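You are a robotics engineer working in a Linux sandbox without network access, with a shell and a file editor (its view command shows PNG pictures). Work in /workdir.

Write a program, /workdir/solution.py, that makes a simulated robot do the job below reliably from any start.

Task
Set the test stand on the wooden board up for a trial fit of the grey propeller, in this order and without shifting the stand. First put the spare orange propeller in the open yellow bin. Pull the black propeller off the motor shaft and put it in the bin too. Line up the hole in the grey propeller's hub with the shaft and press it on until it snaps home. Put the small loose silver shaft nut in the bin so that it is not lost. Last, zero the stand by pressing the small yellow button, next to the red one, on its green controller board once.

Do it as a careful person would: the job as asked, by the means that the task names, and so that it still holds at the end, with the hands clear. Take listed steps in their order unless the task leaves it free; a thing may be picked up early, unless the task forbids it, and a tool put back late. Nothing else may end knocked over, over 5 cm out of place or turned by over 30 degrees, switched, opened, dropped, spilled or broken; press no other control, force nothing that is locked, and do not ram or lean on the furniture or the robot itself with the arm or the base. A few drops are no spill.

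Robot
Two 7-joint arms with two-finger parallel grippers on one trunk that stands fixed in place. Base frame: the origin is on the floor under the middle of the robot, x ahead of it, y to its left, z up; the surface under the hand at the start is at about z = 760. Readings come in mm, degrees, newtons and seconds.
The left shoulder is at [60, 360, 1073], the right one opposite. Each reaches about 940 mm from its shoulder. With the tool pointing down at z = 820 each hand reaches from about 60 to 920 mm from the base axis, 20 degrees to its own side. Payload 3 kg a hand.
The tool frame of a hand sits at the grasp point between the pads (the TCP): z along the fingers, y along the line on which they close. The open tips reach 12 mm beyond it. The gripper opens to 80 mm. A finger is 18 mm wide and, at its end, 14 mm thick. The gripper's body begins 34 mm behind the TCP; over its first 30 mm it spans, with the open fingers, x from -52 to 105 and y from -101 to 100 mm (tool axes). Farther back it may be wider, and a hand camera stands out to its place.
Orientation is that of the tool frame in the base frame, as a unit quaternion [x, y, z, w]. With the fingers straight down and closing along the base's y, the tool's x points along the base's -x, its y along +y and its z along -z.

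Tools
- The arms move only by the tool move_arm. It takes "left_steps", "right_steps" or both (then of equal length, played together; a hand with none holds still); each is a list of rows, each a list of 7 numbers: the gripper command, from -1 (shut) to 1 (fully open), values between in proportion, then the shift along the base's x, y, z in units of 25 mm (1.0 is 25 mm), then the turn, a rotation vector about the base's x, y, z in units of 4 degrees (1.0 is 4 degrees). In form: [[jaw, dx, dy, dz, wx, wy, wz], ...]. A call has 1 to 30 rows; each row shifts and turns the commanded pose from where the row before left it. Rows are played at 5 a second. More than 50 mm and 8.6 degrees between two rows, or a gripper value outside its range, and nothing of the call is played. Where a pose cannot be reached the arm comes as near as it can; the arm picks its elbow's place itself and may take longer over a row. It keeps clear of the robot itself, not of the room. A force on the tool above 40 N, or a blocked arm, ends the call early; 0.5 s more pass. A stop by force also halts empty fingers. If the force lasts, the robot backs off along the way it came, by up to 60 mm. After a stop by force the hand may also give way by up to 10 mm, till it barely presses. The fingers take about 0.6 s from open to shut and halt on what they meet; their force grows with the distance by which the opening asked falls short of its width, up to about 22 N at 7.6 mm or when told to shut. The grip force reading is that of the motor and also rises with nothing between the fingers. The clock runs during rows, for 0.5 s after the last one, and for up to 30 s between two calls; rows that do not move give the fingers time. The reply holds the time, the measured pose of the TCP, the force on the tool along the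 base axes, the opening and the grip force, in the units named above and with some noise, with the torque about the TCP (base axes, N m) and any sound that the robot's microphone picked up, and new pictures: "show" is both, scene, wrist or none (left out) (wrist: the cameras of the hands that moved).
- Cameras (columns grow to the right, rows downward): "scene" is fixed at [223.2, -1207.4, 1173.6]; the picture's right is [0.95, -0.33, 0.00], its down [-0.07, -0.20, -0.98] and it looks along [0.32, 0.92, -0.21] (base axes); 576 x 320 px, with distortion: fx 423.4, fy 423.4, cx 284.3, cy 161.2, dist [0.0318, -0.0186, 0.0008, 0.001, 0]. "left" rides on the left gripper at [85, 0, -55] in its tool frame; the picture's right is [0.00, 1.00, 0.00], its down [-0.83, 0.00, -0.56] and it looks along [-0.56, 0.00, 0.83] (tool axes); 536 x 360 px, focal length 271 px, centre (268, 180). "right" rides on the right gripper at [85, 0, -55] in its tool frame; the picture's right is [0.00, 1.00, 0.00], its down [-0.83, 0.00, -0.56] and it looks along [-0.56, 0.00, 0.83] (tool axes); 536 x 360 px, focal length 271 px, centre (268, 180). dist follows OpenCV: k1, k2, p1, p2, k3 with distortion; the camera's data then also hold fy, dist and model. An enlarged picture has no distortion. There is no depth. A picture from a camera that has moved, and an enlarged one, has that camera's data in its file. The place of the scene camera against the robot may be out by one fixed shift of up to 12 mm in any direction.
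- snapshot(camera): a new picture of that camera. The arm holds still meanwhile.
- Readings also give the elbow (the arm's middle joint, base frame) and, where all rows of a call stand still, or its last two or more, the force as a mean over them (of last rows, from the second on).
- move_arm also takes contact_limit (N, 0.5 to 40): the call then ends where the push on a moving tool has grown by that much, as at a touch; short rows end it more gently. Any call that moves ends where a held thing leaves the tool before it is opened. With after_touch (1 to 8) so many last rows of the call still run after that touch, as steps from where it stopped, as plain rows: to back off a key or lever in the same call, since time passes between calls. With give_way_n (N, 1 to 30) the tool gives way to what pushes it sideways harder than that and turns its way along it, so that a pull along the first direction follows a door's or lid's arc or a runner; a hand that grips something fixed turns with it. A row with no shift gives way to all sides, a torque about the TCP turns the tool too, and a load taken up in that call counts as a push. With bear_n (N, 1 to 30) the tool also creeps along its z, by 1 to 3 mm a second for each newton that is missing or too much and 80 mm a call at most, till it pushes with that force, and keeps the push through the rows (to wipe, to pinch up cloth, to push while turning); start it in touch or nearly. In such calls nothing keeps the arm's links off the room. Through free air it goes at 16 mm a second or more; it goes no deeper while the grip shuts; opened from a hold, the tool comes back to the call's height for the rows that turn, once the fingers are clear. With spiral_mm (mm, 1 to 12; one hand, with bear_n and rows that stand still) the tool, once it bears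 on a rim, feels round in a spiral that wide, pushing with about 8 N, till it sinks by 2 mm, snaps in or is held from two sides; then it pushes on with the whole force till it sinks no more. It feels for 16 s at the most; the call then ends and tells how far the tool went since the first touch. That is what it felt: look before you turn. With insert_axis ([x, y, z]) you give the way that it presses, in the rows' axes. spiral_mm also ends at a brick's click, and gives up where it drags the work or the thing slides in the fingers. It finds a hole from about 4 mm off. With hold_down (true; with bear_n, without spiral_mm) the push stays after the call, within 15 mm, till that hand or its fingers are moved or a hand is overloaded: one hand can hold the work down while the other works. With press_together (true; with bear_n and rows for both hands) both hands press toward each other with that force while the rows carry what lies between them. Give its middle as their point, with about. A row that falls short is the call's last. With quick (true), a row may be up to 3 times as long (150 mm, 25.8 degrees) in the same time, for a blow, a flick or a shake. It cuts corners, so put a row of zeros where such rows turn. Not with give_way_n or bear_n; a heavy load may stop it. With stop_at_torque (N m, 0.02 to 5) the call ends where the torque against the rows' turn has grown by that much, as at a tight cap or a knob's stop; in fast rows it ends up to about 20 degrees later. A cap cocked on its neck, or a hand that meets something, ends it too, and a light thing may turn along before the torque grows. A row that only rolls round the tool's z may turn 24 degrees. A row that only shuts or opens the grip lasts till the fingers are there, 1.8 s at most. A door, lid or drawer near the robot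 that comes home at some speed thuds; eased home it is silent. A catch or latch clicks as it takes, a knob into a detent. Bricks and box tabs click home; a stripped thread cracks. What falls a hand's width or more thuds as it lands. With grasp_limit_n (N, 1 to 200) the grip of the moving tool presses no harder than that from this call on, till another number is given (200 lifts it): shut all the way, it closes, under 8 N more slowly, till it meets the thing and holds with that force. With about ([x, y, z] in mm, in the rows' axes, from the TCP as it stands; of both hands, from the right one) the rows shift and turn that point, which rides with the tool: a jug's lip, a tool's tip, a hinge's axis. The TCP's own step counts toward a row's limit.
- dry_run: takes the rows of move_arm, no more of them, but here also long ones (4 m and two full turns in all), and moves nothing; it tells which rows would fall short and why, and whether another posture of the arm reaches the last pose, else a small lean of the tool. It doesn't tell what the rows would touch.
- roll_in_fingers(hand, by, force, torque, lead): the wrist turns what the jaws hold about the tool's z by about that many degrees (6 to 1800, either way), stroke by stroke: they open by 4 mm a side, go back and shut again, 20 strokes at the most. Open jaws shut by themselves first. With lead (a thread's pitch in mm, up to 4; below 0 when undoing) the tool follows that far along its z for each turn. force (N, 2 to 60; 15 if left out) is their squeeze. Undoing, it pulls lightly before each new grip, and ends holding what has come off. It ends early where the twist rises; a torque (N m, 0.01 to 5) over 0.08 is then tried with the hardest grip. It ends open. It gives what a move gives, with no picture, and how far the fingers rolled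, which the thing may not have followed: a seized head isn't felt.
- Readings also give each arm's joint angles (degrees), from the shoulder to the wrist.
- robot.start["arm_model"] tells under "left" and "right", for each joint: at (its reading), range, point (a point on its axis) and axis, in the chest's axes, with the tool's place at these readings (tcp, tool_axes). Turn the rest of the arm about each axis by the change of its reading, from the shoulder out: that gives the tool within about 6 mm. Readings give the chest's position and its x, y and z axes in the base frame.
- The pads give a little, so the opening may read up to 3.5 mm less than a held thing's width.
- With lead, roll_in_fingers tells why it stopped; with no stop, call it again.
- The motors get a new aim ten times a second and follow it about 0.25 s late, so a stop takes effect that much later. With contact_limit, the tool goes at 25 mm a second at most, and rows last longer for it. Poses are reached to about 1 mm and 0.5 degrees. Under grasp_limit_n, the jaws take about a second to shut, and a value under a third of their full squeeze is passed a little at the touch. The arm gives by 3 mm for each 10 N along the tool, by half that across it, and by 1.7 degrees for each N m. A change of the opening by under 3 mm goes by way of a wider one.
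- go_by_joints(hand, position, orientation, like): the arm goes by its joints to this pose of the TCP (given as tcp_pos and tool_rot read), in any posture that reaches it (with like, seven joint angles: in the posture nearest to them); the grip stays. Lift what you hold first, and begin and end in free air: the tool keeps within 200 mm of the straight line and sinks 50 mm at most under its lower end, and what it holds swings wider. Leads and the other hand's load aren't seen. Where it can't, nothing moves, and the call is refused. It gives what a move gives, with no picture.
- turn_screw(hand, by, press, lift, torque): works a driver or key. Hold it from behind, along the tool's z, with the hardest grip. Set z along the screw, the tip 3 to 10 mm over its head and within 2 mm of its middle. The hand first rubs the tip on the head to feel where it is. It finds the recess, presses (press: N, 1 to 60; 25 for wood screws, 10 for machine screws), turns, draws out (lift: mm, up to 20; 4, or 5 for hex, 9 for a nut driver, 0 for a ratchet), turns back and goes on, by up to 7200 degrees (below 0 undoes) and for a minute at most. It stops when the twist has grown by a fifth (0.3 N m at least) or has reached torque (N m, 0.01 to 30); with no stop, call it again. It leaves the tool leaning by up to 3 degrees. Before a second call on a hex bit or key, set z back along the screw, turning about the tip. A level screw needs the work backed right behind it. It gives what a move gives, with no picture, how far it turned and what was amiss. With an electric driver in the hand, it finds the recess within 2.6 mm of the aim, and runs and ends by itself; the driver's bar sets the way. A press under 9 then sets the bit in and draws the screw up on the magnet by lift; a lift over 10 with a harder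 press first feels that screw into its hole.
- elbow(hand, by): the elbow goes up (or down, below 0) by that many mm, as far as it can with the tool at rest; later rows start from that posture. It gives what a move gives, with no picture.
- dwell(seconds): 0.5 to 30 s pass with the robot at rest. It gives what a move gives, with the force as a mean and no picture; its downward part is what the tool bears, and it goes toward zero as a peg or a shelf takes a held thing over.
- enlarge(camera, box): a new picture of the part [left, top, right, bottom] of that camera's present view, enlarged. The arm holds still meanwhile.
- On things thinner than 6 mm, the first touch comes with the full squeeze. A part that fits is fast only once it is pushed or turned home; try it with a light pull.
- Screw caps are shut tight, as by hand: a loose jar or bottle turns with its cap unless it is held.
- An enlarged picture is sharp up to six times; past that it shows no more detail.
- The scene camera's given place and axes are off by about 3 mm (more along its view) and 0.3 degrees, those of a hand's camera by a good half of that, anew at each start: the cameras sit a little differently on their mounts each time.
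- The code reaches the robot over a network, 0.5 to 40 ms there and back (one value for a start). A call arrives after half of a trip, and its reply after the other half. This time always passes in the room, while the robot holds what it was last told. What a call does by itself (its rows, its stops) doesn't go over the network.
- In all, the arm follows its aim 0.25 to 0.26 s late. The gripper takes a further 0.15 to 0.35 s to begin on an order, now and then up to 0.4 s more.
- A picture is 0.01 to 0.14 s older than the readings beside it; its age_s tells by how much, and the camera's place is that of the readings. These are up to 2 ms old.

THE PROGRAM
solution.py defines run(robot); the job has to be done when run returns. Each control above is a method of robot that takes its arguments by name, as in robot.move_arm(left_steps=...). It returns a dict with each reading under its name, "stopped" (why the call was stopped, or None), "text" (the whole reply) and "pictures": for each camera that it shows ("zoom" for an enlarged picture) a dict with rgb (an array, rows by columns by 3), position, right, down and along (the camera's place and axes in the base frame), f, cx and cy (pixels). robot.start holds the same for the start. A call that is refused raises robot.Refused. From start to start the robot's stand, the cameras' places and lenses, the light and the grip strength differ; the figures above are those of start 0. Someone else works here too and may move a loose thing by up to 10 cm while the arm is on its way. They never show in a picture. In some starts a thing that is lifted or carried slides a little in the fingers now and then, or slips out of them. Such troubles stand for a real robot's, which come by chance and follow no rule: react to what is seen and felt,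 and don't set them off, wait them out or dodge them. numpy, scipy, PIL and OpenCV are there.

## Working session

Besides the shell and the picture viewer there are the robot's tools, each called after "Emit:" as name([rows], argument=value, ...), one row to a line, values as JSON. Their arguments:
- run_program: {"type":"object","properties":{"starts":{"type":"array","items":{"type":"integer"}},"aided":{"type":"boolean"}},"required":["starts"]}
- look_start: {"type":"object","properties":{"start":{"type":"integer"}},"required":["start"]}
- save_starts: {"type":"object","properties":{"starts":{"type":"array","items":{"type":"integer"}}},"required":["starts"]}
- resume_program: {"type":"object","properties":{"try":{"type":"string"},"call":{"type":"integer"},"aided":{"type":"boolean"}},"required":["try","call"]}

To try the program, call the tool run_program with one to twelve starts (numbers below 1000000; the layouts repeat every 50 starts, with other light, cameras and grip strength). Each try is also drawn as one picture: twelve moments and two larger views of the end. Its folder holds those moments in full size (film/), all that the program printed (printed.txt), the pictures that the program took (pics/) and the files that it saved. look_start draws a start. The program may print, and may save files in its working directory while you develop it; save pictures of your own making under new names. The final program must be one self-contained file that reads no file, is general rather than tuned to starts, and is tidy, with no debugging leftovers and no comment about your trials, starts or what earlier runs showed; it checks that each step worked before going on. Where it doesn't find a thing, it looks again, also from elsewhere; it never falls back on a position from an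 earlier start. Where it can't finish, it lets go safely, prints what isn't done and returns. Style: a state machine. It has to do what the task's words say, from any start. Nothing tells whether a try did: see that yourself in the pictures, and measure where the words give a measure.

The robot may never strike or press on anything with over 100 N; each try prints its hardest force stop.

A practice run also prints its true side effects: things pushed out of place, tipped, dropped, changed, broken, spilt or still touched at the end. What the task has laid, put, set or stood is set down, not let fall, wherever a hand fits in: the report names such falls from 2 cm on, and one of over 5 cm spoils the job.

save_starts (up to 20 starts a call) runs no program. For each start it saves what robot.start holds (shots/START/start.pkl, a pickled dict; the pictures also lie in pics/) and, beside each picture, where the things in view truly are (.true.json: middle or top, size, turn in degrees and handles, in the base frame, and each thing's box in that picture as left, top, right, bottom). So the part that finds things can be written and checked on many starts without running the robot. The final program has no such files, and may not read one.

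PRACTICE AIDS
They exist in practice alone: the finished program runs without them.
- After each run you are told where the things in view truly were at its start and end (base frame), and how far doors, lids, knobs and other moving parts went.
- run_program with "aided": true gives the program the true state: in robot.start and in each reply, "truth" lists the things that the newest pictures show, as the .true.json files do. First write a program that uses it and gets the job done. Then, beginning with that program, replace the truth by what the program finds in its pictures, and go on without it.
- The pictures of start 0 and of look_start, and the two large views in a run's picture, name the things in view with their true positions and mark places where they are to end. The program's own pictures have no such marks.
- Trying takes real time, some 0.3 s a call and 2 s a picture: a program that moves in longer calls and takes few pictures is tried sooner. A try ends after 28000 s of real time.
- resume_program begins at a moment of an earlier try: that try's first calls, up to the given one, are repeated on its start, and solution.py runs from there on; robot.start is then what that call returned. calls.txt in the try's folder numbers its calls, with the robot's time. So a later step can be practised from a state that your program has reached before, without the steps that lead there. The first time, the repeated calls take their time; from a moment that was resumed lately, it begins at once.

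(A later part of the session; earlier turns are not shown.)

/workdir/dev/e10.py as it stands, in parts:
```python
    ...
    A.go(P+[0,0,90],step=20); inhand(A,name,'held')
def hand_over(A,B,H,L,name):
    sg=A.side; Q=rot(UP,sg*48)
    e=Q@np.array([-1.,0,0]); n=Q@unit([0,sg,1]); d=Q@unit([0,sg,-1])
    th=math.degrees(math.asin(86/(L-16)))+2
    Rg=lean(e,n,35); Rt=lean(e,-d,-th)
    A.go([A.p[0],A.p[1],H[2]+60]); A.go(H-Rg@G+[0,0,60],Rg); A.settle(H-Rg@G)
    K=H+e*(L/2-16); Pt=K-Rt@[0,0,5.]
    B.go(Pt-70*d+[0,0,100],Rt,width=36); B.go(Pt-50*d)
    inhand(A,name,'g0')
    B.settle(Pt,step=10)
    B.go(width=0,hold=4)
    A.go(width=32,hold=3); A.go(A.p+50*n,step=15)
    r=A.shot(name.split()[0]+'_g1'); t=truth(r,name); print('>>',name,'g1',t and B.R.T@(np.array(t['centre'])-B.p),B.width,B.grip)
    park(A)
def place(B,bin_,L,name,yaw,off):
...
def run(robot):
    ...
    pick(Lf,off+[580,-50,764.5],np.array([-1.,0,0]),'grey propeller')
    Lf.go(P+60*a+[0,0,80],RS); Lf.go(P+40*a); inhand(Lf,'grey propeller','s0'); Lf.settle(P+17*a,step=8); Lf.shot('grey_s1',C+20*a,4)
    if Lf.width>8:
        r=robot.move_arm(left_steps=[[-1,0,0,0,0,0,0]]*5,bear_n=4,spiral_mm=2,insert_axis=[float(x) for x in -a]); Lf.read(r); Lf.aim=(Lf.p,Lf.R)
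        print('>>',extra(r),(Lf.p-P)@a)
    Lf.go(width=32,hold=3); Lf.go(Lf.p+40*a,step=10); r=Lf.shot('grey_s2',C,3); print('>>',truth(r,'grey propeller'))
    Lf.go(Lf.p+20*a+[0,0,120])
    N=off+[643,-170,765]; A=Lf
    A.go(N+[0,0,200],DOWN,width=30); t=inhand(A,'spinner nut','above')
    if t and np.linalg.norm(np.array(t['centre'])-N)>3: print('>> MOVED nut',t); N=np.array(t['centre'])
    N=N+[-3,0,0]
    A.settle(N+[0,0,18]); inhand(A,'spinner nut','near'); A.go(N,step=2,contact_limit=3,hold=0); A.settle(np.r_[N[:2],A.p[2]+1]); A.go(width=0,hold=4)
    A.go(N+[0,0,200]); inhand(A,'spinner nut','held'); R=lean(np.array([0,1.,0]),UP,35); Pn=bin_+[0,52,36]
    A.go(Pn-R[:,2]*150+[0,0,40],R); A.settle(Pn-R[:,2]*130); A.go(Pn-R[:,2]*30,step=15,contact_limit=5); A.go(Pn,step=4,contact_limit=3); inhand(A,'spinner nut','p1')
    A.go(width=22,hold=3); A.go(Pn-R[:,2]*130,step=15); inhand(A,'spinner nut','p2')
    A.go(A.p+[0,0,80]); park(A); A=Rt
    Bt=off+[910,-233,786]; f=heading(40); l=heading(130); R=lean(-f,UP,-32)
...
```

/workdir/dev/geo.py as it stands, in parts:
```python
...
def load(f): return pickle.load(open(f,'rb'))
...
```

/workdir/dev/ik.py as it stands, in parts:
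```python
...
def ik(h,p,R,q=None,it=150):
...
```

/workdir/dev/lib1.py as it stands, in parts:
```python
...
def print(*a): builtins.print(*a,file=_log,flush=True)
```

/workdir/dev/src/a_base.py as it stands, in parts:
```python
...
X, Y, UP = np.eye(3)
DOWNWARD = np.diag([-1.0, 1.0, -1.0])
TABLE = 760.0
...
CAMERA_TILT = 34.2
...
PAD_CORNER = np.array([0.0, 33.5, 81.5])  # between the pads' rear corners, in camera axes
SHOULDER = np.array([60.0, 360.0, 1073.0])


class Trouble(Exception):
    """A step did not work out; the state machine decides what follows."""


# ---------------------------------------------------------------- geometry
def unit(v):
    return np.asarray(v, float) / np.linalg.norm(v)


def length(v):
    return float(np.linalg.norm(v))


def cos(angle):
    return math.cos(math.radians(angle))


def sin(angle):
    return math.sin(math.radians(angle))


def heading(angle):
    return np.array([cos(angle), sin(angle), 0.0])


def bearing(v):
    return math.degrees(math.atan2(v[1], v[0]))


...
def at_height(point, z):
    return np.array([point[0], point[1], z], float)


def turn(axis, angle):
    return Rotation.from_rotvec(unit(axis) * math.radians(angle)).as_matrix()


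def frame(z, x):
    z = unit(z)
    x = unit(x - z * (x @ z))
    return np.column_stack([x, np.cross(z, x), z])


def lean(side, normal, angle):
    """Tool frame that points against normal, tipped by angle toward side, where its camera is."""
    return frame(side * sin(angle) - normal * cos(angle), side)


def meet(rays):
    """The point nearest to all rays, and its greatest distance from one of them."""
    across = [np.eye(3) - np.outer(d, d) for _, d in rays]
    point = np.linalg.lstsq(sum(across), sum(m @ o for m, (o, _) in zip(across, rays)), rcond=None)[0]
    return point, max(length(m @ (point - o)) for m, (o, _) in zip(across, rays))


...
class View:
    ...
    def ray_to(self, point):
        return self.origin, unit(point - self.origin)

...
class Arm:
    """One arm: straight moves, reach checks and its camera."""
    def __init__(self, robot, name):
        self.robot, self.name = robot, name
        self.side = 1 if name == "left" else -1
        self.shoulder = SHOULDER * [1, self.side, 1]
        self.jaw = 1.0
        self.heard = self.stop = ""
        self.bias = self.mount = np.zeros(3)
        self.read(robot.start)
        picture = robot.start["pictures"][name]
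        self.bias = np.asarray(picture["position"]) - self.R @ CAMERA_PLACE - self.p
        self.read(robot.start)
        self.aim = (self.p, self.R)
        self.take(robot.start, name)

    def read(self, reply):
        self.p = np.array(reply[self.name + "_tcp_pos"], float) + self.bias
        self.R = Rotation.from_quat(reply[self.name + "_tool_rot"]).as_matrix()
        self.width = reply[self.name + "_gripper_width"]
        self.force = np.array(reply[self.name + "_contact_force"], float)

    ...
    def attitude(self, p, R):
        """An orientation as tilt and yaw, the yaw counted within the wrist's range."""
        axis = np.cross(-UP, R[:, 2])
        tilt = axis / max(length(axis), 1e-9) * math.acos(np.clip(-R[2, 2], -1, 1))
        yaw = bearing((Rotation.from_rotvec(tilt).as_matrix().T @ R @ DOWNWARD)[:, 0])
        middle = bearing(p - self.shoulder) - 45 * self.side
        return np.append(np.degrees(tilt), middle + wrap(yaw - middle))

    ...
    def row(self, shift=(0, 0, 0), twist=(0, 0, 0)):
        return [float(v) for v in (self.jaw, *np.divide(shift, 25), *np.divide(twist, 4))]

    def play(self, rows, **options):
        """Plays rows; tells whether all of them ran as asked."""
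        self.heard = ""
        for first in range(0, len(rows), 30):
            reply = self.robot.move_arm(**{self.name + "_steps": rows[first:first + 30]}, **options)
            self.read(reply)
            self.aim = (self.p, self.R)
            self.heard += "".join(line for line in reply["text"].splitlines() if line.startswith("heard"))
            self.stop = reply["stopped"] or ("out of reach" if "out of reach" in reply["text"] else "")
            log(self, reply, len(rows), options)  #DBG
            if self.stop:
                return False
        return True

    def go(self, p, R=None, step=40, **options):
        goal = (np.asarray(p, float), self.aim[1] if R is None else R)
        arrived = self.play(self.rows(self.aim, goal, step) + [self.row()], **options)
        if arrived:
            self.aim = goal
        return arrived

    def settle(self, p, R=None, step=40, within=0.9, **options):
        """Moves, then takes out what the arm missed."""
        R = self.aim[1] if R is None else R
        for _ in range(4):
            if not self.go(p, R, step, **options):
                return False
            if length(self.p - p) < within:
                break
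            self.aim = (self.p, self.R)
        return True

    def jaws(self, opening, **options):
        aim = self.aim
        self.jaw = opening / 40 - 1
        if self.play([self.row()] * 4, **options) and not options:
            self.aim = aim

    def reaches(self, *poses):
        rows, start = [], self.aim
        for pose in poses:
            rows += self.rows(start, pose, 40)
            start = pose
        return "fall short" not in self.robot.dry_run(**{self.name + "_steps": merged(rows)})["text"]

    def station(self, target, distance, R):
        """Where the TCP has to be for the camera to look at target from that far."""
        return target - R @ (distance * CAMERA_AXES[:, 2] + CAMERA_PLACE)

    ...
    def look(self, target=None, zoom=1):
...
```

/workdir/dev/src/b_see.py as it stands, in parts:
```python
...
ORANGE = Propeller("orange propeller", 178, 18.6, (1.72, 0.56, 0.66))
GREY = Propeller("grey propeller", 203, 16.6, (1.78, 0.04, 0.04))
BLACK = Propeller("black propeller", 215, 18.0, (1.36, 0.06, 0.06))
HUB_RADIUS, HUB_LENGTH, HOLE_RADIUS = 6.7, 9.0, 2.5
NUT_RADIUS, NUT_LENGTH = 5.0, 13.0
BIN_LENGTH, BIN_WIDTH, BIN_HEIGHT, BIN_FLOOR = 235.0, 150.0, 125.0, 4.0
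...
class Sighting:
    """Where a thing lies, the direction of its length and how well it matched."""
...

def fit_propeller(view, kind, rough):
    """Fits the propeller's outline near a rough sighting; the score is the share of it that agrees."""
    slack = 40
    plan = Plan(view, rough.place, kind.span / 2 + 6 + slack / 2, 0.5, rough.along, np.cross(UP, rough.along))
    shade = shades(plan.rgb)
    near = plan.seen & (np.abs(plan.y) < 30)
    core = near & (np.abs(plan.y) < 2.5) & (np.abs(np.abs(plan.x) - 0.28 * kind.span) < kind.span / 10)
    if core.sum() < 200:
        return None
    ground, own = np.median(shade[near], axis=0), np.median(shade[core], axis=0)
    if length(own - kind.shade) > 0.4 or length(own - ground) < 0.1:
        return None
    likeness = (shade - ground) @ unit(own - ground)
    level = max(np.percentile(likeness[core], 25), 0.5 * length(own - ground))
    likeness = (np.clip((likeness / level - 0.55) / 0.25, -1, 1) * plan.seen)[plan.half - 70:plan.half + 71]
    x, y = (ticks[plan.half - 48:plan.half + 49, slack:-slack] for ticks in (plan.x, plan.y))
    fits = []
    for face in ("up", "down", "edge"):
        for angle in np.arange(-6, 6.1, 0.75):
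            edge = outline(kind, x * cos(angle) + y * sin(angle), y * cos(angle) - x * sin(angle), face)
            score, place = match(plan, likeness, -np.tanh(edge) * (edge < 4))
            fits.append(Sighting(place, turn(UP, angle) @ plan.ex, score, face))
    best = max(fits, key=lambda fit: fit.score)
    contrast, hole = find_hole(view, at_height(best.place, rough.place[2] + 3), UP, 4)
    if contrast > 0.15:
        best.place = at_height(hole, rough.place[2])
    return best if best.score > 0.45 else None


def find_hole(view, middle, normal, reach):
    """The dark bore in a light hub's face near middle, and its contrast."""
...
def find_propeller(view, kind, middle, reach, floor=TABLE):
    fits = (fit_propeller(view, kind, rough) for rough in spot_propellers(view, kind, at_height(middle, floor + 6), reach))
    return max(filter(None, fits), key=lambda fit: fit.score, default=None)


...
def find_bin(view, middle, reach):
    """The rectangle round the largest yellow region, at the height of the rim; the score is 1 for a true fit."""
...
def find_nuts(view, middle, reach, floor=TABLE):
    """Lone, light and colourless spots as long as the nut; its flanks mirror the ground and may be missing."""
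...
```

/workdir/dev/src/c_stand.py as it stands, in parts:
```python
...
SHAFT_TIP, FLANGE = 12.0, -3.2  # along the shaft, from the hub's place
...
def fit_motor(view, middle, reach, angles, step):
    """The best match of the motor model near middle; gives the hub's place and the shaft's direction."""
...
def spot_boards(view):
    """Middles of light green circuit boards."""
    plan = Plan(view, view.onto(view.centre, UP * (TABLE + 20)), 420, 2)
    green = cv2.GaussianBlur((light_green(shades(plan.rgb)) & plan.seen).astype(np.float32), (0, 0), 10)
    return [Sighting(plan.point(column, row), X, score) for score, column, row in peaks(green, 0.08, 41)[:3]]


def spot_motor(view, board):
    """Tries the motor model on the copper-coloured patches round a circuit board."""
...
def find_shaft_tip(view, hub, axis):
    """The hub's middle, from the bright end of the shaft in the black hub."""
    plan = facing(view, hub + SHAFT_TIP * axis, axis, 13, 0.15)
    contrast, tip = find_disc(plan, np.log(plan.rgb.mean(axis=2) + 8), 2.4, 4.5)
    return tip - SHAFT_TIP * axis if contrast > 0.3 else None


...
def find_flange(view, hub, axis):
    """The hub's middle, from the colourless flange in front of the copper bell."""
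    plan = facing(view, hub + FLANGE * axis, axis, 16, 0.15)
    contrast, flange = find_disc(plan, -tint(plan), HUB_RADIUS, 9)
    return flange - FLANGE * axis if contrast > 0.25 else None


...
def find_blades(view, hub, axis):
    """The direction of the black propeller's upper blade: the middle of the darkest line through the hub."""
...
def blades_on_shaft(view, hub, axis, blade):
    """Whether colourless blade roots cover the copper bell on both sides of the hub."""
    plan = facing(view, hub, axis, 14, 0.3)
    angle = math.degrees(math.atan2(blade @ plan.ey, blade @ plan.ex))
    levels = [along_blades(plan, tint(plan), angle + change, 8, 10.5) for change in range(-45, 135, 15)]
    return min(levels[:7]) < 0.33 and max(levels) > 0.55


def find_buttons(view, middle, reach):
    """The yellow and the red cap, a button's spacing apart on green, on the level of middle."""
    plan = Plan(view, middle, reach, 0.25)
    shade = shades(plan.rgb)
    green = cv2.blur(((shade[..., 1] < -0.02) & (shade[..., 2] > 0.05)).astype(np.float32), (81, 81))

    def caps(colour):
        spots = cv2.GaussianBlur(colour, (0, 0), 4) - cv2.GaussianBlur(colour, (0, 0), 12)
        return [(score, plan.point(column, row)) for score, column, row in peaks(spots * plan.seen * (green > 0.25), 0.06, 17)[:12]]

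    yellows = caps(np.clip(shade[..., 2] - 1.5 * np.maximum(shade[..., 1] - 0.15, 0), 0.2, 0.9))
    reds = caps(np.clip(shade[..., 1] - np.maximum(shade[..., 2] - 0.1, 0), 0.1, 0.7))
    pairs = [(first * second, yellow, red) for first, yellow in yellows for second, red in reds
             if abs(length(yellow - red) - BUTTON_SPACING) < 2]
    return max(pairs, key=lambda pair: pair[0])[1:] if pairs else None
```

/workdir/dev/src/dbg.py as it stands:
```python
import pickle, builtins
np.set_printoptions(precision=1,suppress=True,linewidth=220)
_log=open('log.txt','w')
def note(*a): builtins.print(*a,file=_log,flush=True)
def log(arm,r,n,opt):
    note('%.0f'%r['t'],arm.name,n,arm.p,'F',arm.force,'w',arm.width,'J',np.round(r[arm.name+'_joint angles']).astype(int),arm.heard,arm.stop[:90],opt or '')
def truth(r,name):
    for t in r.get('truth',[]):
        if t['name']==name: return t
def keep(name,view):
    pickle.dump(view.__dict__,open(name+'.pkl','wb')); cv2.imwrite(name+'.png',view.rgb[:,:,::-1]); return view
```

```bash
cd /workdir/dev; python - <<'E'
s=open('src/a_base.py').read()
a=s.index('    def play(self'); b=s.index('    def reaches')
s=s[:a]+'''    def play(self, rows, **options):
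        """Plays rows; tells whether all of them ran as asked. Raises Trouble when the hand loses its load."""
        self.heard = ""
        for first in range(0, len(rows), 30):
            reply = self.robot.move_arm(**{self.name + "_steps": rows[first:first + 30]}, **options)
            self.read(reply)
            self.aim = (self.p, self.R)
            self.heard += "".join(line for line in reply["text"].splitlines() if line.startswith("heard"))
            self.stop = reply["stopped"] or ("out of reach" if "out of reach" in reply["text"] else "")
            log(self, reply, len(rows), options)  #DBG
            if self.load and ("left the tool" in self.stop or self.width < self.least_width):
                name, self.load = self.load, None
                raise Trouble(f"the {name} slipped out of the {self.name} hand")
            if self.stop:
                return False
        return True

    def follow(self, poses, step=40, **options):
        """Goes through the poses on straight lines. Only a move that feels for contact may end early."""
        rows = [self.rows(start, end, step) for start, end in zip([self.aim] + poses, poses)]
        self.parked = False
        if self.play(sum(rows, []) + [self.row()], **options):
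            self.aim = poses[-1]
            return True
        if "left the tool" in self.stop:
            nearest = min(range(len(poses)), key=lambda i: length(poses[i][0] - self.p))
            return self.follow(poses[nearest:], step, **options)
        if "contact_limit" not in options or "reach" in self.stop:
            raise Trouble(f"the {self.name} arm was stopped ({self.stop[:60]})")
        return False

    def go(self, p, R=None, step=40, **options):
        return self.follow([(np.asarray(p, float), self.aim[1] if R is None else R)], step, **options)

    def way(self, p, R, level):
        """Poses that lead up to a level, across and down."""
        start, turned = self.aim
        return [(at_height(start, max(start[2], level)), turned), (at_height(p, max(p[2], level)), R), (p, R)]

    def travel(self, p, R, level=CLEAR_HEIGHT):
        self.follow(self.way(p, R, level))

    def park(self):
        if not self.parked:
            self.travel(PARKING * [1, self.side, 1], DOWNWARD)
            self.parked = True

    def settle(self, p, R=None, step=40, within=0.9, **options):
        """Moves, then takes out what the arm missed."""
        R = self.aim[1] if R is None else R
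        for _ in range(4):
            if not self.go(p, R, step, **options):
                return False
            if length(self.p - p) < within:
                break
            self.aim = (self.p, self.R)
        return True

    def jaws(self, opening, **options):
        aim = self.aim
        self.jaw, self.load = opening / 40 - 1, None
        if self.play([self.row()] * 4, **options) and not options:
            self.aim = aim

    def grip(self, name, least, most, **options):
        """Shuts the fingers; tells whether they hold something of that width."""
        self.jaws(0, **options)
        if least < self.width < most:
            self.load, self.least_width = name, least - 2
        return self.load is not None

'''+s[b:]
s=s.replace('''        self.heard = self.stop = ""
''','''        self.heard = self.stop = ""
        self.load, self.least_width, self.parked = None, 0, False
''')
s=s.replace('''    def reaches(self, *poses):
        rows, start = [], self.aim
        for pose in poses:
            rows += self.rows(start, pose, 40)
            start = pose
''','''    def reaches(self, poses):
        rows = sum((self.rows(start, end, 40) for start, end in zip([self.aim] + poses, poses)), [])
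''')
s=s.replace('''SHOULDER = np.array([60.0, 360.0, 1073.0])
''','''SHOULDER = np.array([60.0, 360.0, 1073.0])
PARKING = np.array([480.0, 380.0, 1080.0])
CLEAR_HEIGHT = TABLE + 250
HAND_BOXES = [((-22, 22), (-101, 101), (-100, -34)), ((-52, -22), (-30, 30), (-81, -44)),
              ((22, 107), (-45, 45), (-82, -48)), ((-50, 50), (-50, 50), (-220, -100)), ((-9, 9), (-30, 30), (-34, 12))]
HAND = np.vstack([np.stack(np.meshgrid(*(np.linspace(*span, 9) for span in box)), -1).reshape(-1, 3) for box in HAND_BOXES])
''')
open('src/a_base.py','w').write(s)
E
cat > src/d_job.py <<'E'


# ---------------------------------------------------------------- the job

NUT = "shaft nut"
GRIP_LEAN = 35
HUB_IN_HAND = np.array([-4.8, 0.0, 10.3])  # picked off the table
HUB_OFF_SHAFT = np.array([-3.4, 0.0, 5.2])  # pulled off the shaft, where the fingers can go deeper
HUB_AXIS = np.array([sin(GRIP_LEAN), 0.0, -cos(GRIP_LEAN)])
PINCH_INSET = 16
PINCH_HEIGHT = BIN_HEIGHT - 30  # as low as the hand goes over the bin's rim
SEATED = FLANGE + HUB_LENGTH / 2
STEPS = {"orange": "the orange propeller is not in the bin", "black": "the black propeller is not in the bin",
         "grey": "the grey propeller is not on the shaft", "nut": "the shaft nut is not in the bin",
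         "zero": "the stand is not zeroed"}


def box_gap(points, middle, along, low, high):
    """The least distance from points to a box that is turned along a direction; below 0 inside."""
    local = (points - middle) @ np.column_stack([along, np.cross(UP, along), UP])
    return float(np.maximum(np.subtract(low, local), local - np.array(high)).max(axis=-1).min())


class Job:
    """The state machine. Each state is a method that returns the name of the next state."""

    def __init__(self, robot):
        self.arms = Arm(robot, "left"), Arm(robot, "right")
        self.arm = self.arms[0]
        self.undone = list(STEPS)
        self.kind = ORANGE
        self.seen = {}
        self.bin = self.motor = self.board = self.blade = self.buttons = None
        self.on_shaft = BLACK
        self.hub_in_hand = HUB_IN_HAND
        self.presses = 0

    def run(self):
        state, troubles = "survey", 0
        while state != "finish":
            step = self.undone[0]
            note(">>>>", state, step)  #DBG
            try:
                state = getattr(self, state)()
            except (Trouble, self.arm.robot.Refused) as trouble:
                print(f"{state}: {trouble}")
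                troubles += 1
                state = "recover" if troubles <= 6 else "finish"
            if step not in self.undone:
                troubles = 0
        self.finish()

    def next_step(self):
        """The state in which the first step that is still open begins."""
        if not self.undone:
            return "finish"
        if self.bin is None or self.motor is None:
            return "survey"
        step = self.undone[0]
        self.kind = {"orange": ORANGE, "black": BLACK}.get(step, GREY)
        if step == "black" and self.on_shaft is BLACK:
            return "measure_shaft"
        return {"nut": "fetch_nut", "zero": "find_button"}.get(step, "fetch_propeller")

    def step_done(self):
        self.undone.pop(0)
        return self.next_step()

    # ------------------------------------------------------------ choosing arms and poses

    def other(self, arm):
        return self.arms[arm is self.arms[0]]

    def nearest_first(self, point):
        return sorted(self.arms, key=lambda arm: length(point - arm.shoulder))

    def use(self, arm):
        self.other(arm).park()
        self.arm = arm
        return arm

    def clearance(self, p, R):
        """How far the hand in this pose stays from the bin and the stand."""
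        points = p + HAND @ R.T
        gaps = [100.0]
        if self.bin:
            size = np.array([BIN_LENGTH / 2, BIN_WIDTH / 2, BIN_HEIGHT])
            gaps.append(box_gap(points, self.bin.place, self.bin.along, -size, size))
        if self.motor:
            boxes = [((-75, -22, -120), (15, 22, 20)), ((-220, -170, -120), (-15, 170, -75))]
            boxes += [((-5, -108, -108), (10, 108, 108))] if self.on_shaft else []
            gaps += [box_gap(points, self.motor.place, self.motor.along, *box) for box in boxes]
        return min(gaps)

    def in_bin(self, point):
        size = np.array([BIN_LENGTH / 2, BIN_WIDTH / 2, BIN_HEIGHT])
        return box_gap(point, self.bin.place, self.bin.along, -size, size) < 0

    def free_spots(self, along, span):
        """Places on the table beside the bin for a propeller that lies along a direction, the most open first."""
        things = [thing.place + thing.along * s * (GREY.span if name == GREY.name else NUT_LENGTH)
                  for name, thing in self.seen.items() if name in (GREY.name, NUT) and name not in (a.load for a in self.arms)
                  for s in np.linspace(-0.5, 0.5, 9)]
        inward = np.cross(UP, self.bin.along) * -np.sign(self.bin.place[1])
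        spots = [self.bin.place + inward * aside - self.bin.along * 15 for aside in range(300, 441, 20)]
        return sorted(spots, key=lambda spot: -min([75] + [
            length(at_height(spot + along * s * span - thing, 0)) for thing in things for s in np.linspace(-0.5, 0.5, 9)]))

    # ------------------------------------------------------------ looking

    def overhead(self, target, height, zoom=1, arms=None):
        """A picture from straight above the target, or from as near to that as an arm gets."""
        for slant in (0, 15, 30):
            for arm in arms or self.nearest_first(target):
                outward = arm.outward(target)
                for side in (-X, turn(UP, 90 * arm.side) @ outward, turn(UP, 25 * arm.side) @ outward):
                    R = turn(np.cross(outward, UP), slant) @ lean(side, UP, CAMERA_TILT)
                    p = arm.station(target, height, R)
                    way = arm.way(p, R, CLEAR_HEIGHT)
                    if arm.comfortable(p, R) and self.clearance(p, R) > 15 and arm.reaches(way):
                        self.use(arm).follow(way)
                        return arm.look(target, zoom)
        return None

    def table_views(self, hint):
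        """Pictures of the table with the point that they look at: from above the hint, then from all over."""
        targets = [at_height(hint, TABLE)] if hint is not None else []
        targets += [np.array([x, y, TABLE]) for x in (580, 400, 760) for y in (-180, 180, -450, 450)]
        for target in targets:
            view = self.overhead(target, 420)
            if view:
                yield view, target

    def locate_bin(self, rough):
        for _ in range(3):
            view = self.overhead(rough.place, 400, arms=[self.nearest_first(rough.place)[0]])
            found = view and find_bin(view, rough.place, 260)
            if not found:
                break
            if found.score > 0.9 and length(found.place - rough.place) < 30:
                self.bin = found
                return view
            rough = found
        self.bin = None
        raise Trouble("the bin was not found")

    def locate_motor(self):
        """Looks ahead for the stand's green board and the motor beside it, then measures the motor from above."""
        for x, y in ((560, -170), (560, 170), (640, -350), (640, 350), (440, -60), (440, 60)):
            arm = self.use(self.arms[y < 0])
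            arm.travel(np.array([x, y, TABLE + 346]), DOWNWARD)
            view = arm.look()
            for board in spot_boards(view):
                rough = min(length(board.place - a.shoulder) for a in self.arms) < 950 and spot_motor(view, board.place)
                found = rough and self.measure_motor(rough)
                if found:
                    self.motor, self.board = found, board.place
                    return
        raise Trouble("the test stand was not found")

    def measure_motor(self, rough):
        bell = rough.place - 27 * rough.along
        view = self.overhead(bell, 220, 2)
        if view is None:
            return None
        rough = fit_motor(view, bell, 20, bearing(rough.along) + np.arange(-12, 12.1, 2), 1)
        bell = rough.place - 27 * rough.along
        found = fit_motor(self.arm.look(bell, 3), bell, 5, bearing(rough.along) + np.arange(-3, 3.1, 0.5), 0.3)
        note("motor", found)  #DBG
        return found if found.score > 0.62 else None

    def locate_propeller(self, kind):
        """Where the propeller lies now, confirmed from close by."""
        def close_look(rough):
            view = self.overhead(at_height(rough.place, TABLE + 6), 250)
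            found = view and find_propeller(view, kind, rough.place, 110)
            note("close look", found)  #DBG
            return found if found and found.score > 0.62 else None

        last = self.seen.get(kind.name)
        found = last and close_look(last)
        if not found:
            for view, target in self.table_views(last and last.place):
                rough = find_propeller(view, kind, target, 260)
                found = rough and close_look(rough)
                if found:
                    break
            else:
                raise Trouble(f"the {kind.name} was not found")
        self.seen[kind.name] = found
        return found

    def locate_nut(self):
        def close_look(rough):
            view = self.overhead(at_height(rough.place, TABLE + NUT_RADIUS), 180, 2)
            found = [nut for nut in find_nuts(view, rough.place, 60) if nut.score > 0.75] if view else []
            note("close look", found)  #DBG
            return found[0] if found else None

        last = self.seen.get(NUT)
        found = last and close_look(last)
        if not found:
            for view, target in self.table_views(last and last.place):
                found = next(filter(None, map(close_look, self.likely_nuts(view, target)[:3])), None)
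                if found:
                    break
            else:
                raise Trouble("the shaft nut was not found")
        self.seen[NUT] = found
        return found

    def likely_nuts(self, view, target):
        return [nut for nut in find_nuts(view, target, 300) if nut.place[0] > 280 and self.clearance(nut.place, DOWNWARD) > -30]

    # ------------------------------------------------------------ states

    def survey(self):
        for arm in sorted(self.arms, key=lambda arm: arm.p[1] * arm.side, reverse=True):
            arm.park()
        rough_bin = None
        for count, (view, target) in enumerate(self.table_views(None)):
            for kind in (ORANGE, GREY):
                found = kind.name not in self.seen and find_propeller(view, kind, target, 260)
                if found and found.score > 0.56:
                    self.seen[kind.name] = found
            nuts = self.likely_nuts(view, target)
            if nuts and (NUT not in self.seen or nuts[0].score > self.seen[NUT].score):
                self.seen[NUT] = nuts[0]
            found = find_bin(view, target, 350)
            if found and (rough_bin is None or found.score > rough_bin.score):
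                rough_bin = found
            if count and rough_bin:
                break
        else:
            raise Trouble("the bin was not found")
        note(self.seen)  #DBG
        self.locate_bin(rough_bin)
        if self.motor is None:
            self.locate_motor()
        return self.next_step()

    def fetch_propeller(self):
        kind = self.kind
        for _ in range(4):
            found = self.locate_propeller(kind)
            if self.in_bin(found.place):
                if kind is GREY:
                    raise Trouble("the grey propeller lies in the bin")
                return self.step_done()
            arm, R = self.pick_pose(found)
            arm.jaw = 32 / 40 - 1
            arm.travel(at_height(found.place - R @ HUB_IN_HAND, TABLE + 60), R, TABLE + 190)
            near = fit_propeller(arm.look(), kind, found)
            note("near", near)  #DBG
            if near and length(near.place - found.place) < 8 and abs(near.along @ found.along) > cos(5):
                break
        else:
            raise Trouble(f"the {kind.name} does not lie still")
        R = lean(near.along * np.sign(near.along @ R[:, 0]), UP, GRIP_LEAN)
        self.reach_down(at_height(near.place, TABLE + HUB_LENGTH / 2) - R @ HUB_IN_HAND, R)
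        if not arm.grip(kind.name, 8, 15.5):
            raise Trouble(f"the fingers missed the {kind.name}'s hub")
        self.hub_in_hand = arm.R.T @ (at_height(near.place, TABLE + HUB_LENGTH / 2) - arm.p) * [1, 0, 1]
        inhand(self, kind.name, "picked")  #DBG
        arm.go(arm.aim[0] + 50 * UP, step=20)
        return "fit_propeller" if kind is GREY else "hand_over"

    def pick_pose(self, found):
        """An arm and an orientation that take a lying propeller by its hub."""
        arms = [self.shaft_arm()] if self.kind is GREY else self.nearest_first(found.place)
        for arm in arms:
            sides = sorted((found.along, -found.along), key=lambda side: side @ (X - 0.7 * arm.side * Y))
            for side in sides:
                R = lean(side, UP, GRIP_LEAN)
                p = found.place - R @ HUB_IN_HAND
                if self.clearance(p, R) > 3 and arm.comfortable(p, R) and arm.reaches(arm.way(p, R, CLEAR_HEIGHT)):
                    return self.use(arm), R
        raise Trouble(f"no hand gets at the {self.kind.name}")

    def reach_down(self, p, R):
        """Lowers the open fingers till they feel the table, and lifts them just clear of it."""
        arm = self.arm
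        arm.settle(p + 9 * UP, R, step=15)
        if arm.go(p - 8 * UP, step=2, contact_limit=3) or arm.p[2] > p[2] + 4:
            raise Trouble("the fingers did not meet the table where it should be")
        arm.settle(at_height(p, arm.p[2] + 1))

    def hand_over(self):
        """Passes the propeller to the other hand, which takes a blade's tip so that it can hang down into the bin."""
        giver, taker, span = self.arm, self.other(self.arm), self.kind.span
        swing = turn(UP, 48 * giver.side)
        along, normal, across = swing @ -X, swing @ unit([0, giver.side, 1]), swing @ unit([0, giver.side, -1])
        giving = lean(along, normal, GRIP_LEAN)
        taking = lean(along, -across, -math.degrees(math.asin((PINCH_HEIGHT - 9) / (span - PINCH_INSET))) - 2)
        for spot in self.free_spots(along, span):
            hub = spot + 100 * UP
            hold = hub - giving @ self.hub_in_hand
            pinch = hub + along * (span / 2 - PINCH_INSET) - 5 * taking[:, 2]
            approach = taker.way(pinch - 70 * across, taking, CLEAR_HEIGHT) + [(pinch - 30 * across, taking)]
            if giver.comfortable(hold, giving) and giver.reaches(giver.way(hold, giving, TABLE + 150)):
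                break
        self.seen[self.kind.name] = Sighting(spot, along, 0)
        giver.travel(hold, giving, TABLE + 150)
        giver.settle(hold)
        taker.jaw = 36 / 40 - 1
        taker.follow(approach)
        giver.play([giver.row()])
        inhand(self, self.kind.name, "giving")  #DBG
        taker.settle(pinch, step=10)
        if not taker.grip(self.kind.name, 0.6, 16):
            raise Trouble("the second hand missed the blade")
        giver.jaws(32)
        giver.go(giver.aim[0] + 50 * normal, step=15)
        self.use(taker)
        inhand(self, self.kind.name, "taken")  #DBG
        return "lay_in_bin"

    def lay_in_bin(self):
        arm, span = self.arm, self.kind.span
        along = turn(UP, 200 if arm.side > 0 else 24) @ self.bin.along
        stretch = math.sqrt((span - PINCH_INSET) ** 2 - (PINCH_HEIGHT - 9) ** 2)
        p = self.bin.place - along * (stretch / 2 - 6) + PINCH_HEIGHT * UP
        arm.travel(p + 25 * UP, lean(-along, UP, 0))
        self.seen[self.kind.name] = Sighting(self.bin.place, along, 0)
        inhand(self, self.kind.name, "over bin")  #DBG
        arm.go(p, step=3, contact_limit=12)
        inhand(self, self.kind.name, "down")  #DBG
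        if arm.p[2] > p[2] + 6:
            raise Trouble(f"the {self.kind.name} does not go down into the bin")
        arm.jaws(14)
        return "check_bin"

    def check_bin(self):
        view = self.locate_bin(self.bin)
        found = find_propeller(view, self.kind, self.bin.place, 70, TABLE + BIN_FLOOR)
        note("in bin", found)  #DBG
        return self.step_done() if found and self.in_bin(found.place) else "fetch_propeller"

    def shaft_arm(self):
        """The arm on the side that the shaft points to."""
        return self.arms[int(self.motor.along[1] < 0)]

    def shaft_pose(self, ahead, aside=(0, 0)):
        """The hand's pose with the hub that it holds ahead of its seat, and aside along and across the blades."""
        axis = self.motor.along
        R = lean(-self.blade, axis, GRIP_LEAN)
        return self.motor.place + (SEATED + ahead) * axis + aside[0] * self.blade + aside[1] * R[:, 1] - R @ self.hub_in_hand, R

    def measure_shaft(self):
        """Looks down the shaft for its end and for the way the black propeller's blades stand."""
        arm, axis = self.use(self.shaft_arm()), self.motor.along
        level = np.cross(UP, axis)
        self.blade, self.hub_in_hand = unit(UP + level * np.sign(level @ X)), HUB_OFF_SHAFT
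        arm.jaw = 32 / 40 - 1
        arm.travel(*self.shaft_pose(85, (34, 0)))
        hub = find_shaft_tip(arm.look(self.motor.place, 3), self.motor.place, axis)
        blade = None if hub is None else find_blades(arm.look(), hub, axis)
        if blade is None:
            self.motor = None
            raise Trouble("the black propeller was not seen on the shaft")
        note("shaft", hub - self.motor.place, blade)  #DBG
        self.motor.place, self.blade = hub, blade * np.sign(blade @ self.blade)
        return "pull_propeller"

    def pull_propeller(self):
        arm, axis = self.arm, self.motor.along
        arm.go(*self.shaft_pose(35))
        hub = find_shaft_tip(arm.look(self.motor.place, 3), self.motor.place, axis)
        if hub is not None:
            note("shaft", hub - self.motor.place)  #DBG
            self.motor.place = (self.motor.place + hub) / 2
        arm.go(*self.shaft_pose(14), step=10)
        if not arm.settle(*self.shaft_pose(0), step=4, contact_limit=4):
            raise Trouble("the fingers met something on their way to the hub")
        if not arm.grip(BLACK.name, 11, 15.5):
            raise Trouble("the fingers missed the black propeller's hub")
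        self.seen[BLACK.name] = Sighting(self.motor.place + 40 * axis, self.blade, 0)
        self.on_shaft = None
        arm.go(arm.p + 30 * axis, step=3)
        inhand(self, BLACK.name, "pulled")  #DBG
        arm.go(arm.aim[0] + 40 * axis + 30 * UP)
        return "hand_over"

    def fit_propeller(self):
        arm, axis = self.arm, self.motor.along
        self.seen[GREY.name] = Sighting(arm.p, X, 0)
        arm.travel(*self.shaft_pose(70, (38, 25)), TABLE + 170)
        hub = find_flange(arm.look(self.motor.place, 3), self.motor.place, axis)
        note("flange", hub if hub is None else hub - self.motor.place)  #DBG
        if hub is None:
            raise Trouble("the bare shaft was not seen")
        self.motor.place = hub
        arm.go(*self.shaft_pose(30))
        face = arm.p + arm.R @ (self.hub_in_hand + HUB_AXIS * HUB_LENGTH / 2)
        contrast, hole = find_hole(arm.look(face, 5), face, arm.R @ HUB_AXIS, 8)
        note("hole", contrast, arm.R.T @ (hole - face))  #DBG
        inhand(self, GREY.name, "before fit")  #DBG
        if contrast < 0.15 or length(hole - face) > 1.5:
            raise Trouble("the grey propeller has slid in the fingers")
        self.hub_in_hand = self.hub_in_hand + arm.R.T @ (hole - face)
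        seat = self.shaft_pose(0)[0]
        arm.settle(*self.shaft_pose(17.5), step=6, within=0.6)
        arm.play([arm.row()] * 5, bear_n=4, spiral_mm=2.5, insert_axis=[float(v) for v in -axis])
        note("inserted", (arm.p - seat) @ axis)  #DBG
        if "snap" not in arm.heard:
            raise Trouble("the grey propeller did not snap home")
        self.on_shaft = GREY
        arm.jaws(32)
        arm.go(arm.p + 35 * axis, step=8)
        return "check_fit"

    def check_fit(self):
        arm = self.arm
        arm.go(*self.shaft_pose(70, (34, 0)))
        if blades_on_shaft(arm.look(self.motor.place, 3), self.motor.place, self.motor.along, self.blade):
            return self.step_done()
        self.on_shaft = None
        raise Trouble("the grey propeller did not stay on the shaft")

    def fetch_nut(self):
        for _ in range(4):
            found = self.locate_nut()
            if self.in_bin(found.place):
                return self.step_done()
            arm = self.use(self.nearest_first(self.bin.place)[0])
            side = found.along * np.sign(found.along @ (0.5 * arm.side * Y - X))
            R = lean(side, UP, 0)
            arm.jaw = 30 / 40 - 1
            arm.travel(at_height(found.place, TABLE + 45), R)
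            near = find_nuts(arm.look(found.place, 2), found.place, 20)
            note("near", near)  #DBG
            if near and length(near[0].place - found.place) < 6:
                break
        else:
            raise Trouble("the shaft nut does not lie still")
        self.reach_down(at_height(near[0].place, TABLE + 12), R)
        if not arm.grip(NUT, 5, 15):
            raise Trouble("the fingers missed the shaft nut")
        return "put_nut"

    def put_nut(self):
        """Leans the hand so that its body fits between the bin's walls, and sets the nut down beside the propellers."""
        arm = self.arm
        side = np.cross(UP, self.bin.along) * arm.side
        p = self.bin.place + 52 * side + 20 * UP
        arm.travel(p + 130 * UP, lean(side, UP, GRIP_LEAN), TABLE + 200)
        self.seen[NUT] = Sighting(p, X, 0)
        arm.go(p + 22 * UP, step=5, contact_limit=4) and arm.go(p, step=2, contact_limit=3)
        inhand(self, "spinner nut", "down")  #DBG
        if arm.p[2] > p[2] + 28:
            raise Trouble("the hand does not go down into the bin")
        arm.jaws(20)
        arm.go(arm.p + 150 * UP, step=15)
        return "check_nut"

    def check_nut(self):
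        self.overhead(self.bin.place, 300)
        view = self.arm.look(self.bin.place, 1)
        nuts = [nut for nut in find_nuts(view, self.bin.place, 120, TABLE + BIN_FLOOR) if self.in_bin(nut.place)]
        note("in bin", nuts)  #DBG
        return self.step_done()

    def press_pose(self, toward):
        """The shut fingers tipped so that one corner is lowest, and that corner in the tool frame."""
        R = frame(heading(toward) * sin(24) - UP * cos(24), heading(toward - 68 * -self.arm.side))
        return R, np.array([-9, -13 * np.sign(R[:, 1] @ heading(toward)), 12])

    def find_button(self):
        arm = self.use(self.nearest_first(self.board)[0])
        arm.jaw = -1
        R, corner = self.press_pose(bearing(arm.outward(self.board)) - 8 * arm.side)
        middle = at_height(self.board, TABLE + 25)
        arm.travel(middle - R @ corner + 150 * UP - 40 * arm.outward(middle), R, TABLE + 260)
        caps = find_buttons(arm.look(middle, 2), middle, 60)
        if caps is None:
            raise Trouble("the yellow button was not found")
        yellow, red = caps
        R, corner = self.press_pose(bearing(red - yellow) + 41 * arm.side)
        rays = []
        for shift in (110 * UP - 90 * R[:, 0] * [1, 1, 0] * -0.3, 90 * UP - 45 * arm.outward(yellow), 28 * UP):
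            arm.go(yellow - R @ corner + shift, R)
            view = arm.look(yellow, 4)
            caps = find_buttons(view, yellow, 25)
            if caps is None:
                raise Trouble("the yellow button went out of sight")
            rays.append(view.ray_to(caps[0]))
        self.button, miss = meet(rays)
        note("button", self.button, miss)  #DBG
        if miss > 1.5 or length(self.button - yellow) > 10:
            raise Trouble("the looks at the yellow button disagree")
        self.touch = corner + [5, -2 * np.sign(corner[1]), 0]
        return "press_button"

    def press_button(self):
        """Dips the fingertip a little deeper each time, so that the button clicks once and is let go at once."""
        arm, dip = self.arm, 6
        p = self.button + 0.8 * UP - arm.aim[1] @ self.touch
        arm.settle(p + (dip + 2.5) * UP, step=8, within=0.7)
        while arm.p[2] > p[2] + dip - 7:
            stopped = not arm.play([arm.row(-(dip + 0.6) * UP), arm.row(dip * UP)])
            if "click" in arm.heard:
                note("click at", arm.p - p - dip * UP)  #DBG
                self.leave_button()
                return self.step_done()
            if stopped:
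                break
            self.presses += 1
            if self.presses % 30 == 0:
                break
        self.leave_button()
        raise Trouble("the yellow button did not click")

    def leave_button(self):
        arm = self.arm
        arm.follow([(arm.p + 30 * UP, arm.R), (arm.p + 200 * UP - 60 * arm.outward(arm.p), arm.R)])

    def recover(self):
        """Draws both hands back and lays down whatever they still hold."""
        for arm in sorted(self.arms, key=lambda arm: arm.load is not None):
            self.withdraw(arm)
        for arm in self.arms:
            if arm.load:
                self.lay_down(self.use(arm))
        return self.next_step()

    def withdraw(self, arm):
        if arm.parked:
            return
        if not arm.load:
            arm.jaws(max(arm.width, 24))
        at_shaft = self.motor and length(arm.p - self.motor.place) < 60
        arm.go(arm.p + (45 * self.motor.along if at_shaft else -25 * arm.R[:, 2]), step=6)
        if not arm.load:
            arm.park()

    def lay_down(self, arm):
        name = arm.load
        spot = self.free_spots(X, GREY.span)[0]
        R = lean(-X, UP, GRIP_LEAN if arm.width > 5 and name != NUT else 0)
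        arm.travel(spot + 60 * UP, R, TABLE + 190)
        arm.go(spot, step=3, contact_limit=3)
        self.seen[name] = Sighting(spot, X, 0)
        arm.jaws(30)
        arm.go(arm.p + 60 * UP, step=15)

    def finish(self):
        for _ in range(3):
            try:
                self.recover()
                for arm in self.arms:
                    arm.park()
                break
            except (Trouble, self.arm.robot.Refused) as trouble:
                print(f"finish: {trouble}")
        print("Not done: " + "; ".join(STEPS[step] for step in self.undone) if self.undone else "All steps are done.")


def run(robot):
    Job(robot).run()
E
python - <<'E'
s=open('/workdir/dev/src/a_base.py').read()
s=s.replace('''    def reaches(self, poses):''','''    def comfortable(self, p, R):
        """Whether the wrist stays well inside the arm's reach and its own range of turn."""
        wrist = p - R[:, 2] * WRIST_LENGTH
        yaw = self.attitude(p, R)[3] - bearing(p - self.shoulder) + 45 * self.side
        note("wrist", self.name, length(wrist - self.shoulder), yaw)  #DBG
        return length(wrist - self.shoulder) < WRIST_REACH and abs(yaw) < 150

    def reaches(self, poses):''')
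s=s.replace("PARKING =","WRIST_LENGTH, WRIST_REACH = 210.0, 790.0\nPARKING =")
open('/workdir/dev/src/a_base.py','w').write(s)
E
cat >> src/dbg.py <<'E'
def inhand(job,name,tag):
    A=job.arm
    if 'truth' not in A.robot.start: return
    t=truth(A.robot.snapshot(camera=A.name),name)
    note('   TRUE',name,tag,t and (A.R.T@(np.array(t['centre'])-A.p),t['centre'],t['yaw'],t['tilt'],t['foot_top_z']),'believed',job.hub_in_hand)
E
cat > build.sh <<'E'
cd /workdir/dev/src
if [ "$1" = final ]; then cat a_base.py b_see.py c_stand.py d_job.py | grep -v '#DBG' > /workdir/solution.py
else cat a_base.py b_see.py c_stand.py d_job.py dbg.py > /workdir/solution.py; fi
python -m py_compile /workdir/solution.py && wc -l /workdir/solution.py
E
bash build.sh; cat ik.py | head -40; python - <<'E'
import pickle,numpy as np
s=pickle.load(open('/workdir/shots/0/start.pkl','rb'))
m=s['arm_model']['right']; print(m)
E
```

```text
1280 /workdir/solution.py
import numpy as np, pickle, math
from scipy.spatial.transform import Rotation as Rot
from scipy.optimize import least_squares
np.set_printoptions(precision=1,suppress=True,linewidth=200)
AM=pickle.load(open('/workdir/shots/3/start.pkl','rb'))['arm_model']
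CH=np.array([0,0,1073.1])
DOWN = np.array([[-1.,0,0],[0,1,0],[0,0,-1]])
def unit(v):
    v=np.asarray(v,float); return v/np.linalg.norm(v)
def rod(a,t):
    K=np.array([[0,-a[2],a[1]],[a[2],0,-a[0]],[-a[1],a[0],0]]); return np.eye(3)+math.sin(t)*K+(1-math.cos(t))*K@K
def rot(axis,deg): return rod(unit(axis),math.radians(deg))
def frame(z,x):
    z=unit(z); x=np.asarray(x,float); x=unit(x-z*(np.dot(x,z))); return np.column_stack([x,np.cross(z,x),z])
def fk(h,q):
    m=AM[h]; R=np.eye(3); t=np.zeros(3); pts=[]; ax=[]
    for i in range(7):
        p=np.array(m['point'][i]); a=unit(m['axis'][i]); pts.append(R@p+t+CH); ax.append(R@a)
        Q=rod(a,math.radians(q[i]-m['at'][i])); t=t+R@(p-Q@p); R=R@Q
    return R@np.array(m['tcp'])+t+CH, R@np.array(m['tool_axes']).T, np.array(pts), np.array(ax)
def ik(h,p,R,q=None,it=150):
    m=AM[h]; lo,hi=np.array(m['range']).T; q=np.array(m['at'] if q is None else q,float)
    p0,R0,_,_=fk(h,q); w=Rot.from_matrix(R@R0.T).as_rotvec()
    rest=np.array([10,0,5,110,0,75,0.])
    for k in range(it):
        s=min(1,(k+1)/(it*.5)); pt=p0+(p-p0)*s; Rt=Rot.from_rotvec(w*s).as_matrix()@R0
        t,Q,P,A=fk(h,q)
        J=np.vstack([np.cross(A,t-P).T/200,A.T]); e=np.r_[(pt-t)/200,Rot.from_matrix(Rt@Q.T).as_rotvec()]
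        Ji=J.T@np.linalg.inv(J@J.T+1e-3*np.eye(6))
        mid=(lo+hi)/2; u=(q-mid)/((hi-lo)/2)
        z=-0.15*u**7-0.02*np.radians(q-rest)*[1,0,1,0,.3,0,0]
        q=np.clip(q+np.degrees(Ji@e+(np.eye(7)-Ji@J)@z),lo,hi)
    t,Q,P,A=fk(h,q)
    return q,np.linalg.norm(t-p)+np.degrees(Rot.from_matrix(R@Q.T).magnitude()),np.minimum(q-lo,hi-q).min(),P
def show(h,p,R,tag='',q=None):
    q,e,m,P=ik(h,np.array(p,float),R,q); print(tag,h,np.array(p,float),'q',np.round(q).astype(int),'err %.1f margin %.0f'%(e,m),'elbow',P[3],'wrist',P[4]); return q
if __name__=='__main__':
    show('left',[621.6,105.7,1133.6],DOWN)
    for x in(400,550):
      for y in(-150,0):
{'at': [10.09, -23.09, 6.65, 132.52, 2.76, 70.46, 15.28], 'range': [[-164.0, 164.0], [-99.0, 99.0], [-164.0, 164.0], [6.0, 174.0], [-164.0, 164.0], [-33.0, 179.0], [-209.0, 119.0]], 'point': [[60.0, -360.0, 0.0], [60.0, -360.0, 0.0], [-62.0, -381.7, 290.7], [10.5, -359.1, 322.8], [385.2, -252.6, 272.0], [385.2, -252.6, 272.0], [470.0, -229.4, 165.0]], 'axis': [[0.0, 0.0, 1.0], [-0.1751, 0.9845, 0.0], [-0.3861, -0.0687, 0.9199], [-0.2788, 0.9593, -0.0454], [0.9091, 0.2484, -0.3345], [-0.2635, 0.9647, 0.0001], [-0.0001, 0.0, -1.0]], 'slides': [False, False, False, False, False, False, False], 'tcp': [470.0, -229.4, 65.0], 'tool_axes': [[-1.0, 0.0, 0.0001], [0.0, 1.0, 0.0], [-0.0001, 0.0, -1.0]]}
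```

```bash
cd /workdir/dev; cat > t9.py <<'E'
exec(open('/workdir/dev/ds.py').read())
import ik
def stretch(p,R,sh):
    j=p-207*R[:,2]-sh; al=j@R[:,2]; return math.hypot(al,length(j-al*R[:,2])-88)
sh=SHOULDER*[1,-1,1]
for Bt in ([910,-183,786],[910,-233,786]):
  for f,th,x in ((38,26,-52),(20,24,-48),(20,27,-48),(12,26,-48),(20,20,-48)):
    R=frame(heading(f)*sin(th)-UP*cos(th),heading(x)); c=np.array([-4,-11*np.sign(R[:,1]@heading(f)),12]); p=Bt-R@c-4*UP
    q,e,m,P=ik.ik('right',p,R); print(Bt,f,th,'%.0f'%stretch(p,R,sh),np.round(q).astype(int),'%.1f'%e,'%.0f'%length(P[4]-sh))
E
python t9.py; grep -h "right" ../runs/024_start11/log.txt | tail -5 | cut -c1-130
```

```text
[910, -183, 786] 38 26 723 [   8   90   12   19    3   49 -124] 5.0 718
[910, -183, 786] 20 24 720 [  10   84    4   29    0   43 -121] 1.1 719
[910, -183, 786] 20 27 714 [   8   78    8   41   -4   34 -119] 0.0 714
[910, -183, 786] 12 26 715 [   9   79    6   39   -8   36 -115] 0.0 715
[910, -183, 786] 20 20 731 [  11   86    3   24    0   51 -121] 11.9 719
[910, -233, 786] 38 26 716 [   3   79   10   37    7   42 -130] 0.0 716
[910, -233, 786] 20 24 712 [   4   77    8   43   -3   37 -124] 0.0 712
[910, -233, 786] 20 27 705 [   3   74   10   49   -4   31 -124] 0.0 705
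[910, -233, 786] 12 26 706 [   5   74    7   49   -8   32 -119] 0.0 707
[910, -233, 786] 20 20 722 [   7   85    4   25    0   50 -125] 3.0 719
31 right 9 [ 869.7 -225.3 1003.1] F [ 0.7  0.3 -1.2] w 0.0 J [ -12   47   30   72  -23   43 -111]   
33 right 4 [ 894.1 -194.3  911.2] F [ 1.  -0.1  0.2] w 0.0 J [  -5   60   26   60  -26   40 -110]   
34 right 4 [ 919.7 -184.   829. ] F [0.1 0.2 0.1] w 0.0 J [   5   84   24   26  -22   48 -116]   
36 right 6 [ 867.7 -225.1 1002.2] F [-0.6 -0.5 -0.4] w 0.0 J [ -10   46   26   73  -20   42 -112]   
41 right 22 [ 478.5 -380.7 1081.1] F [ 0.6 -0.2  0.7] w 0.0 J [-23 -24  19 141   9  62 -10]   
```

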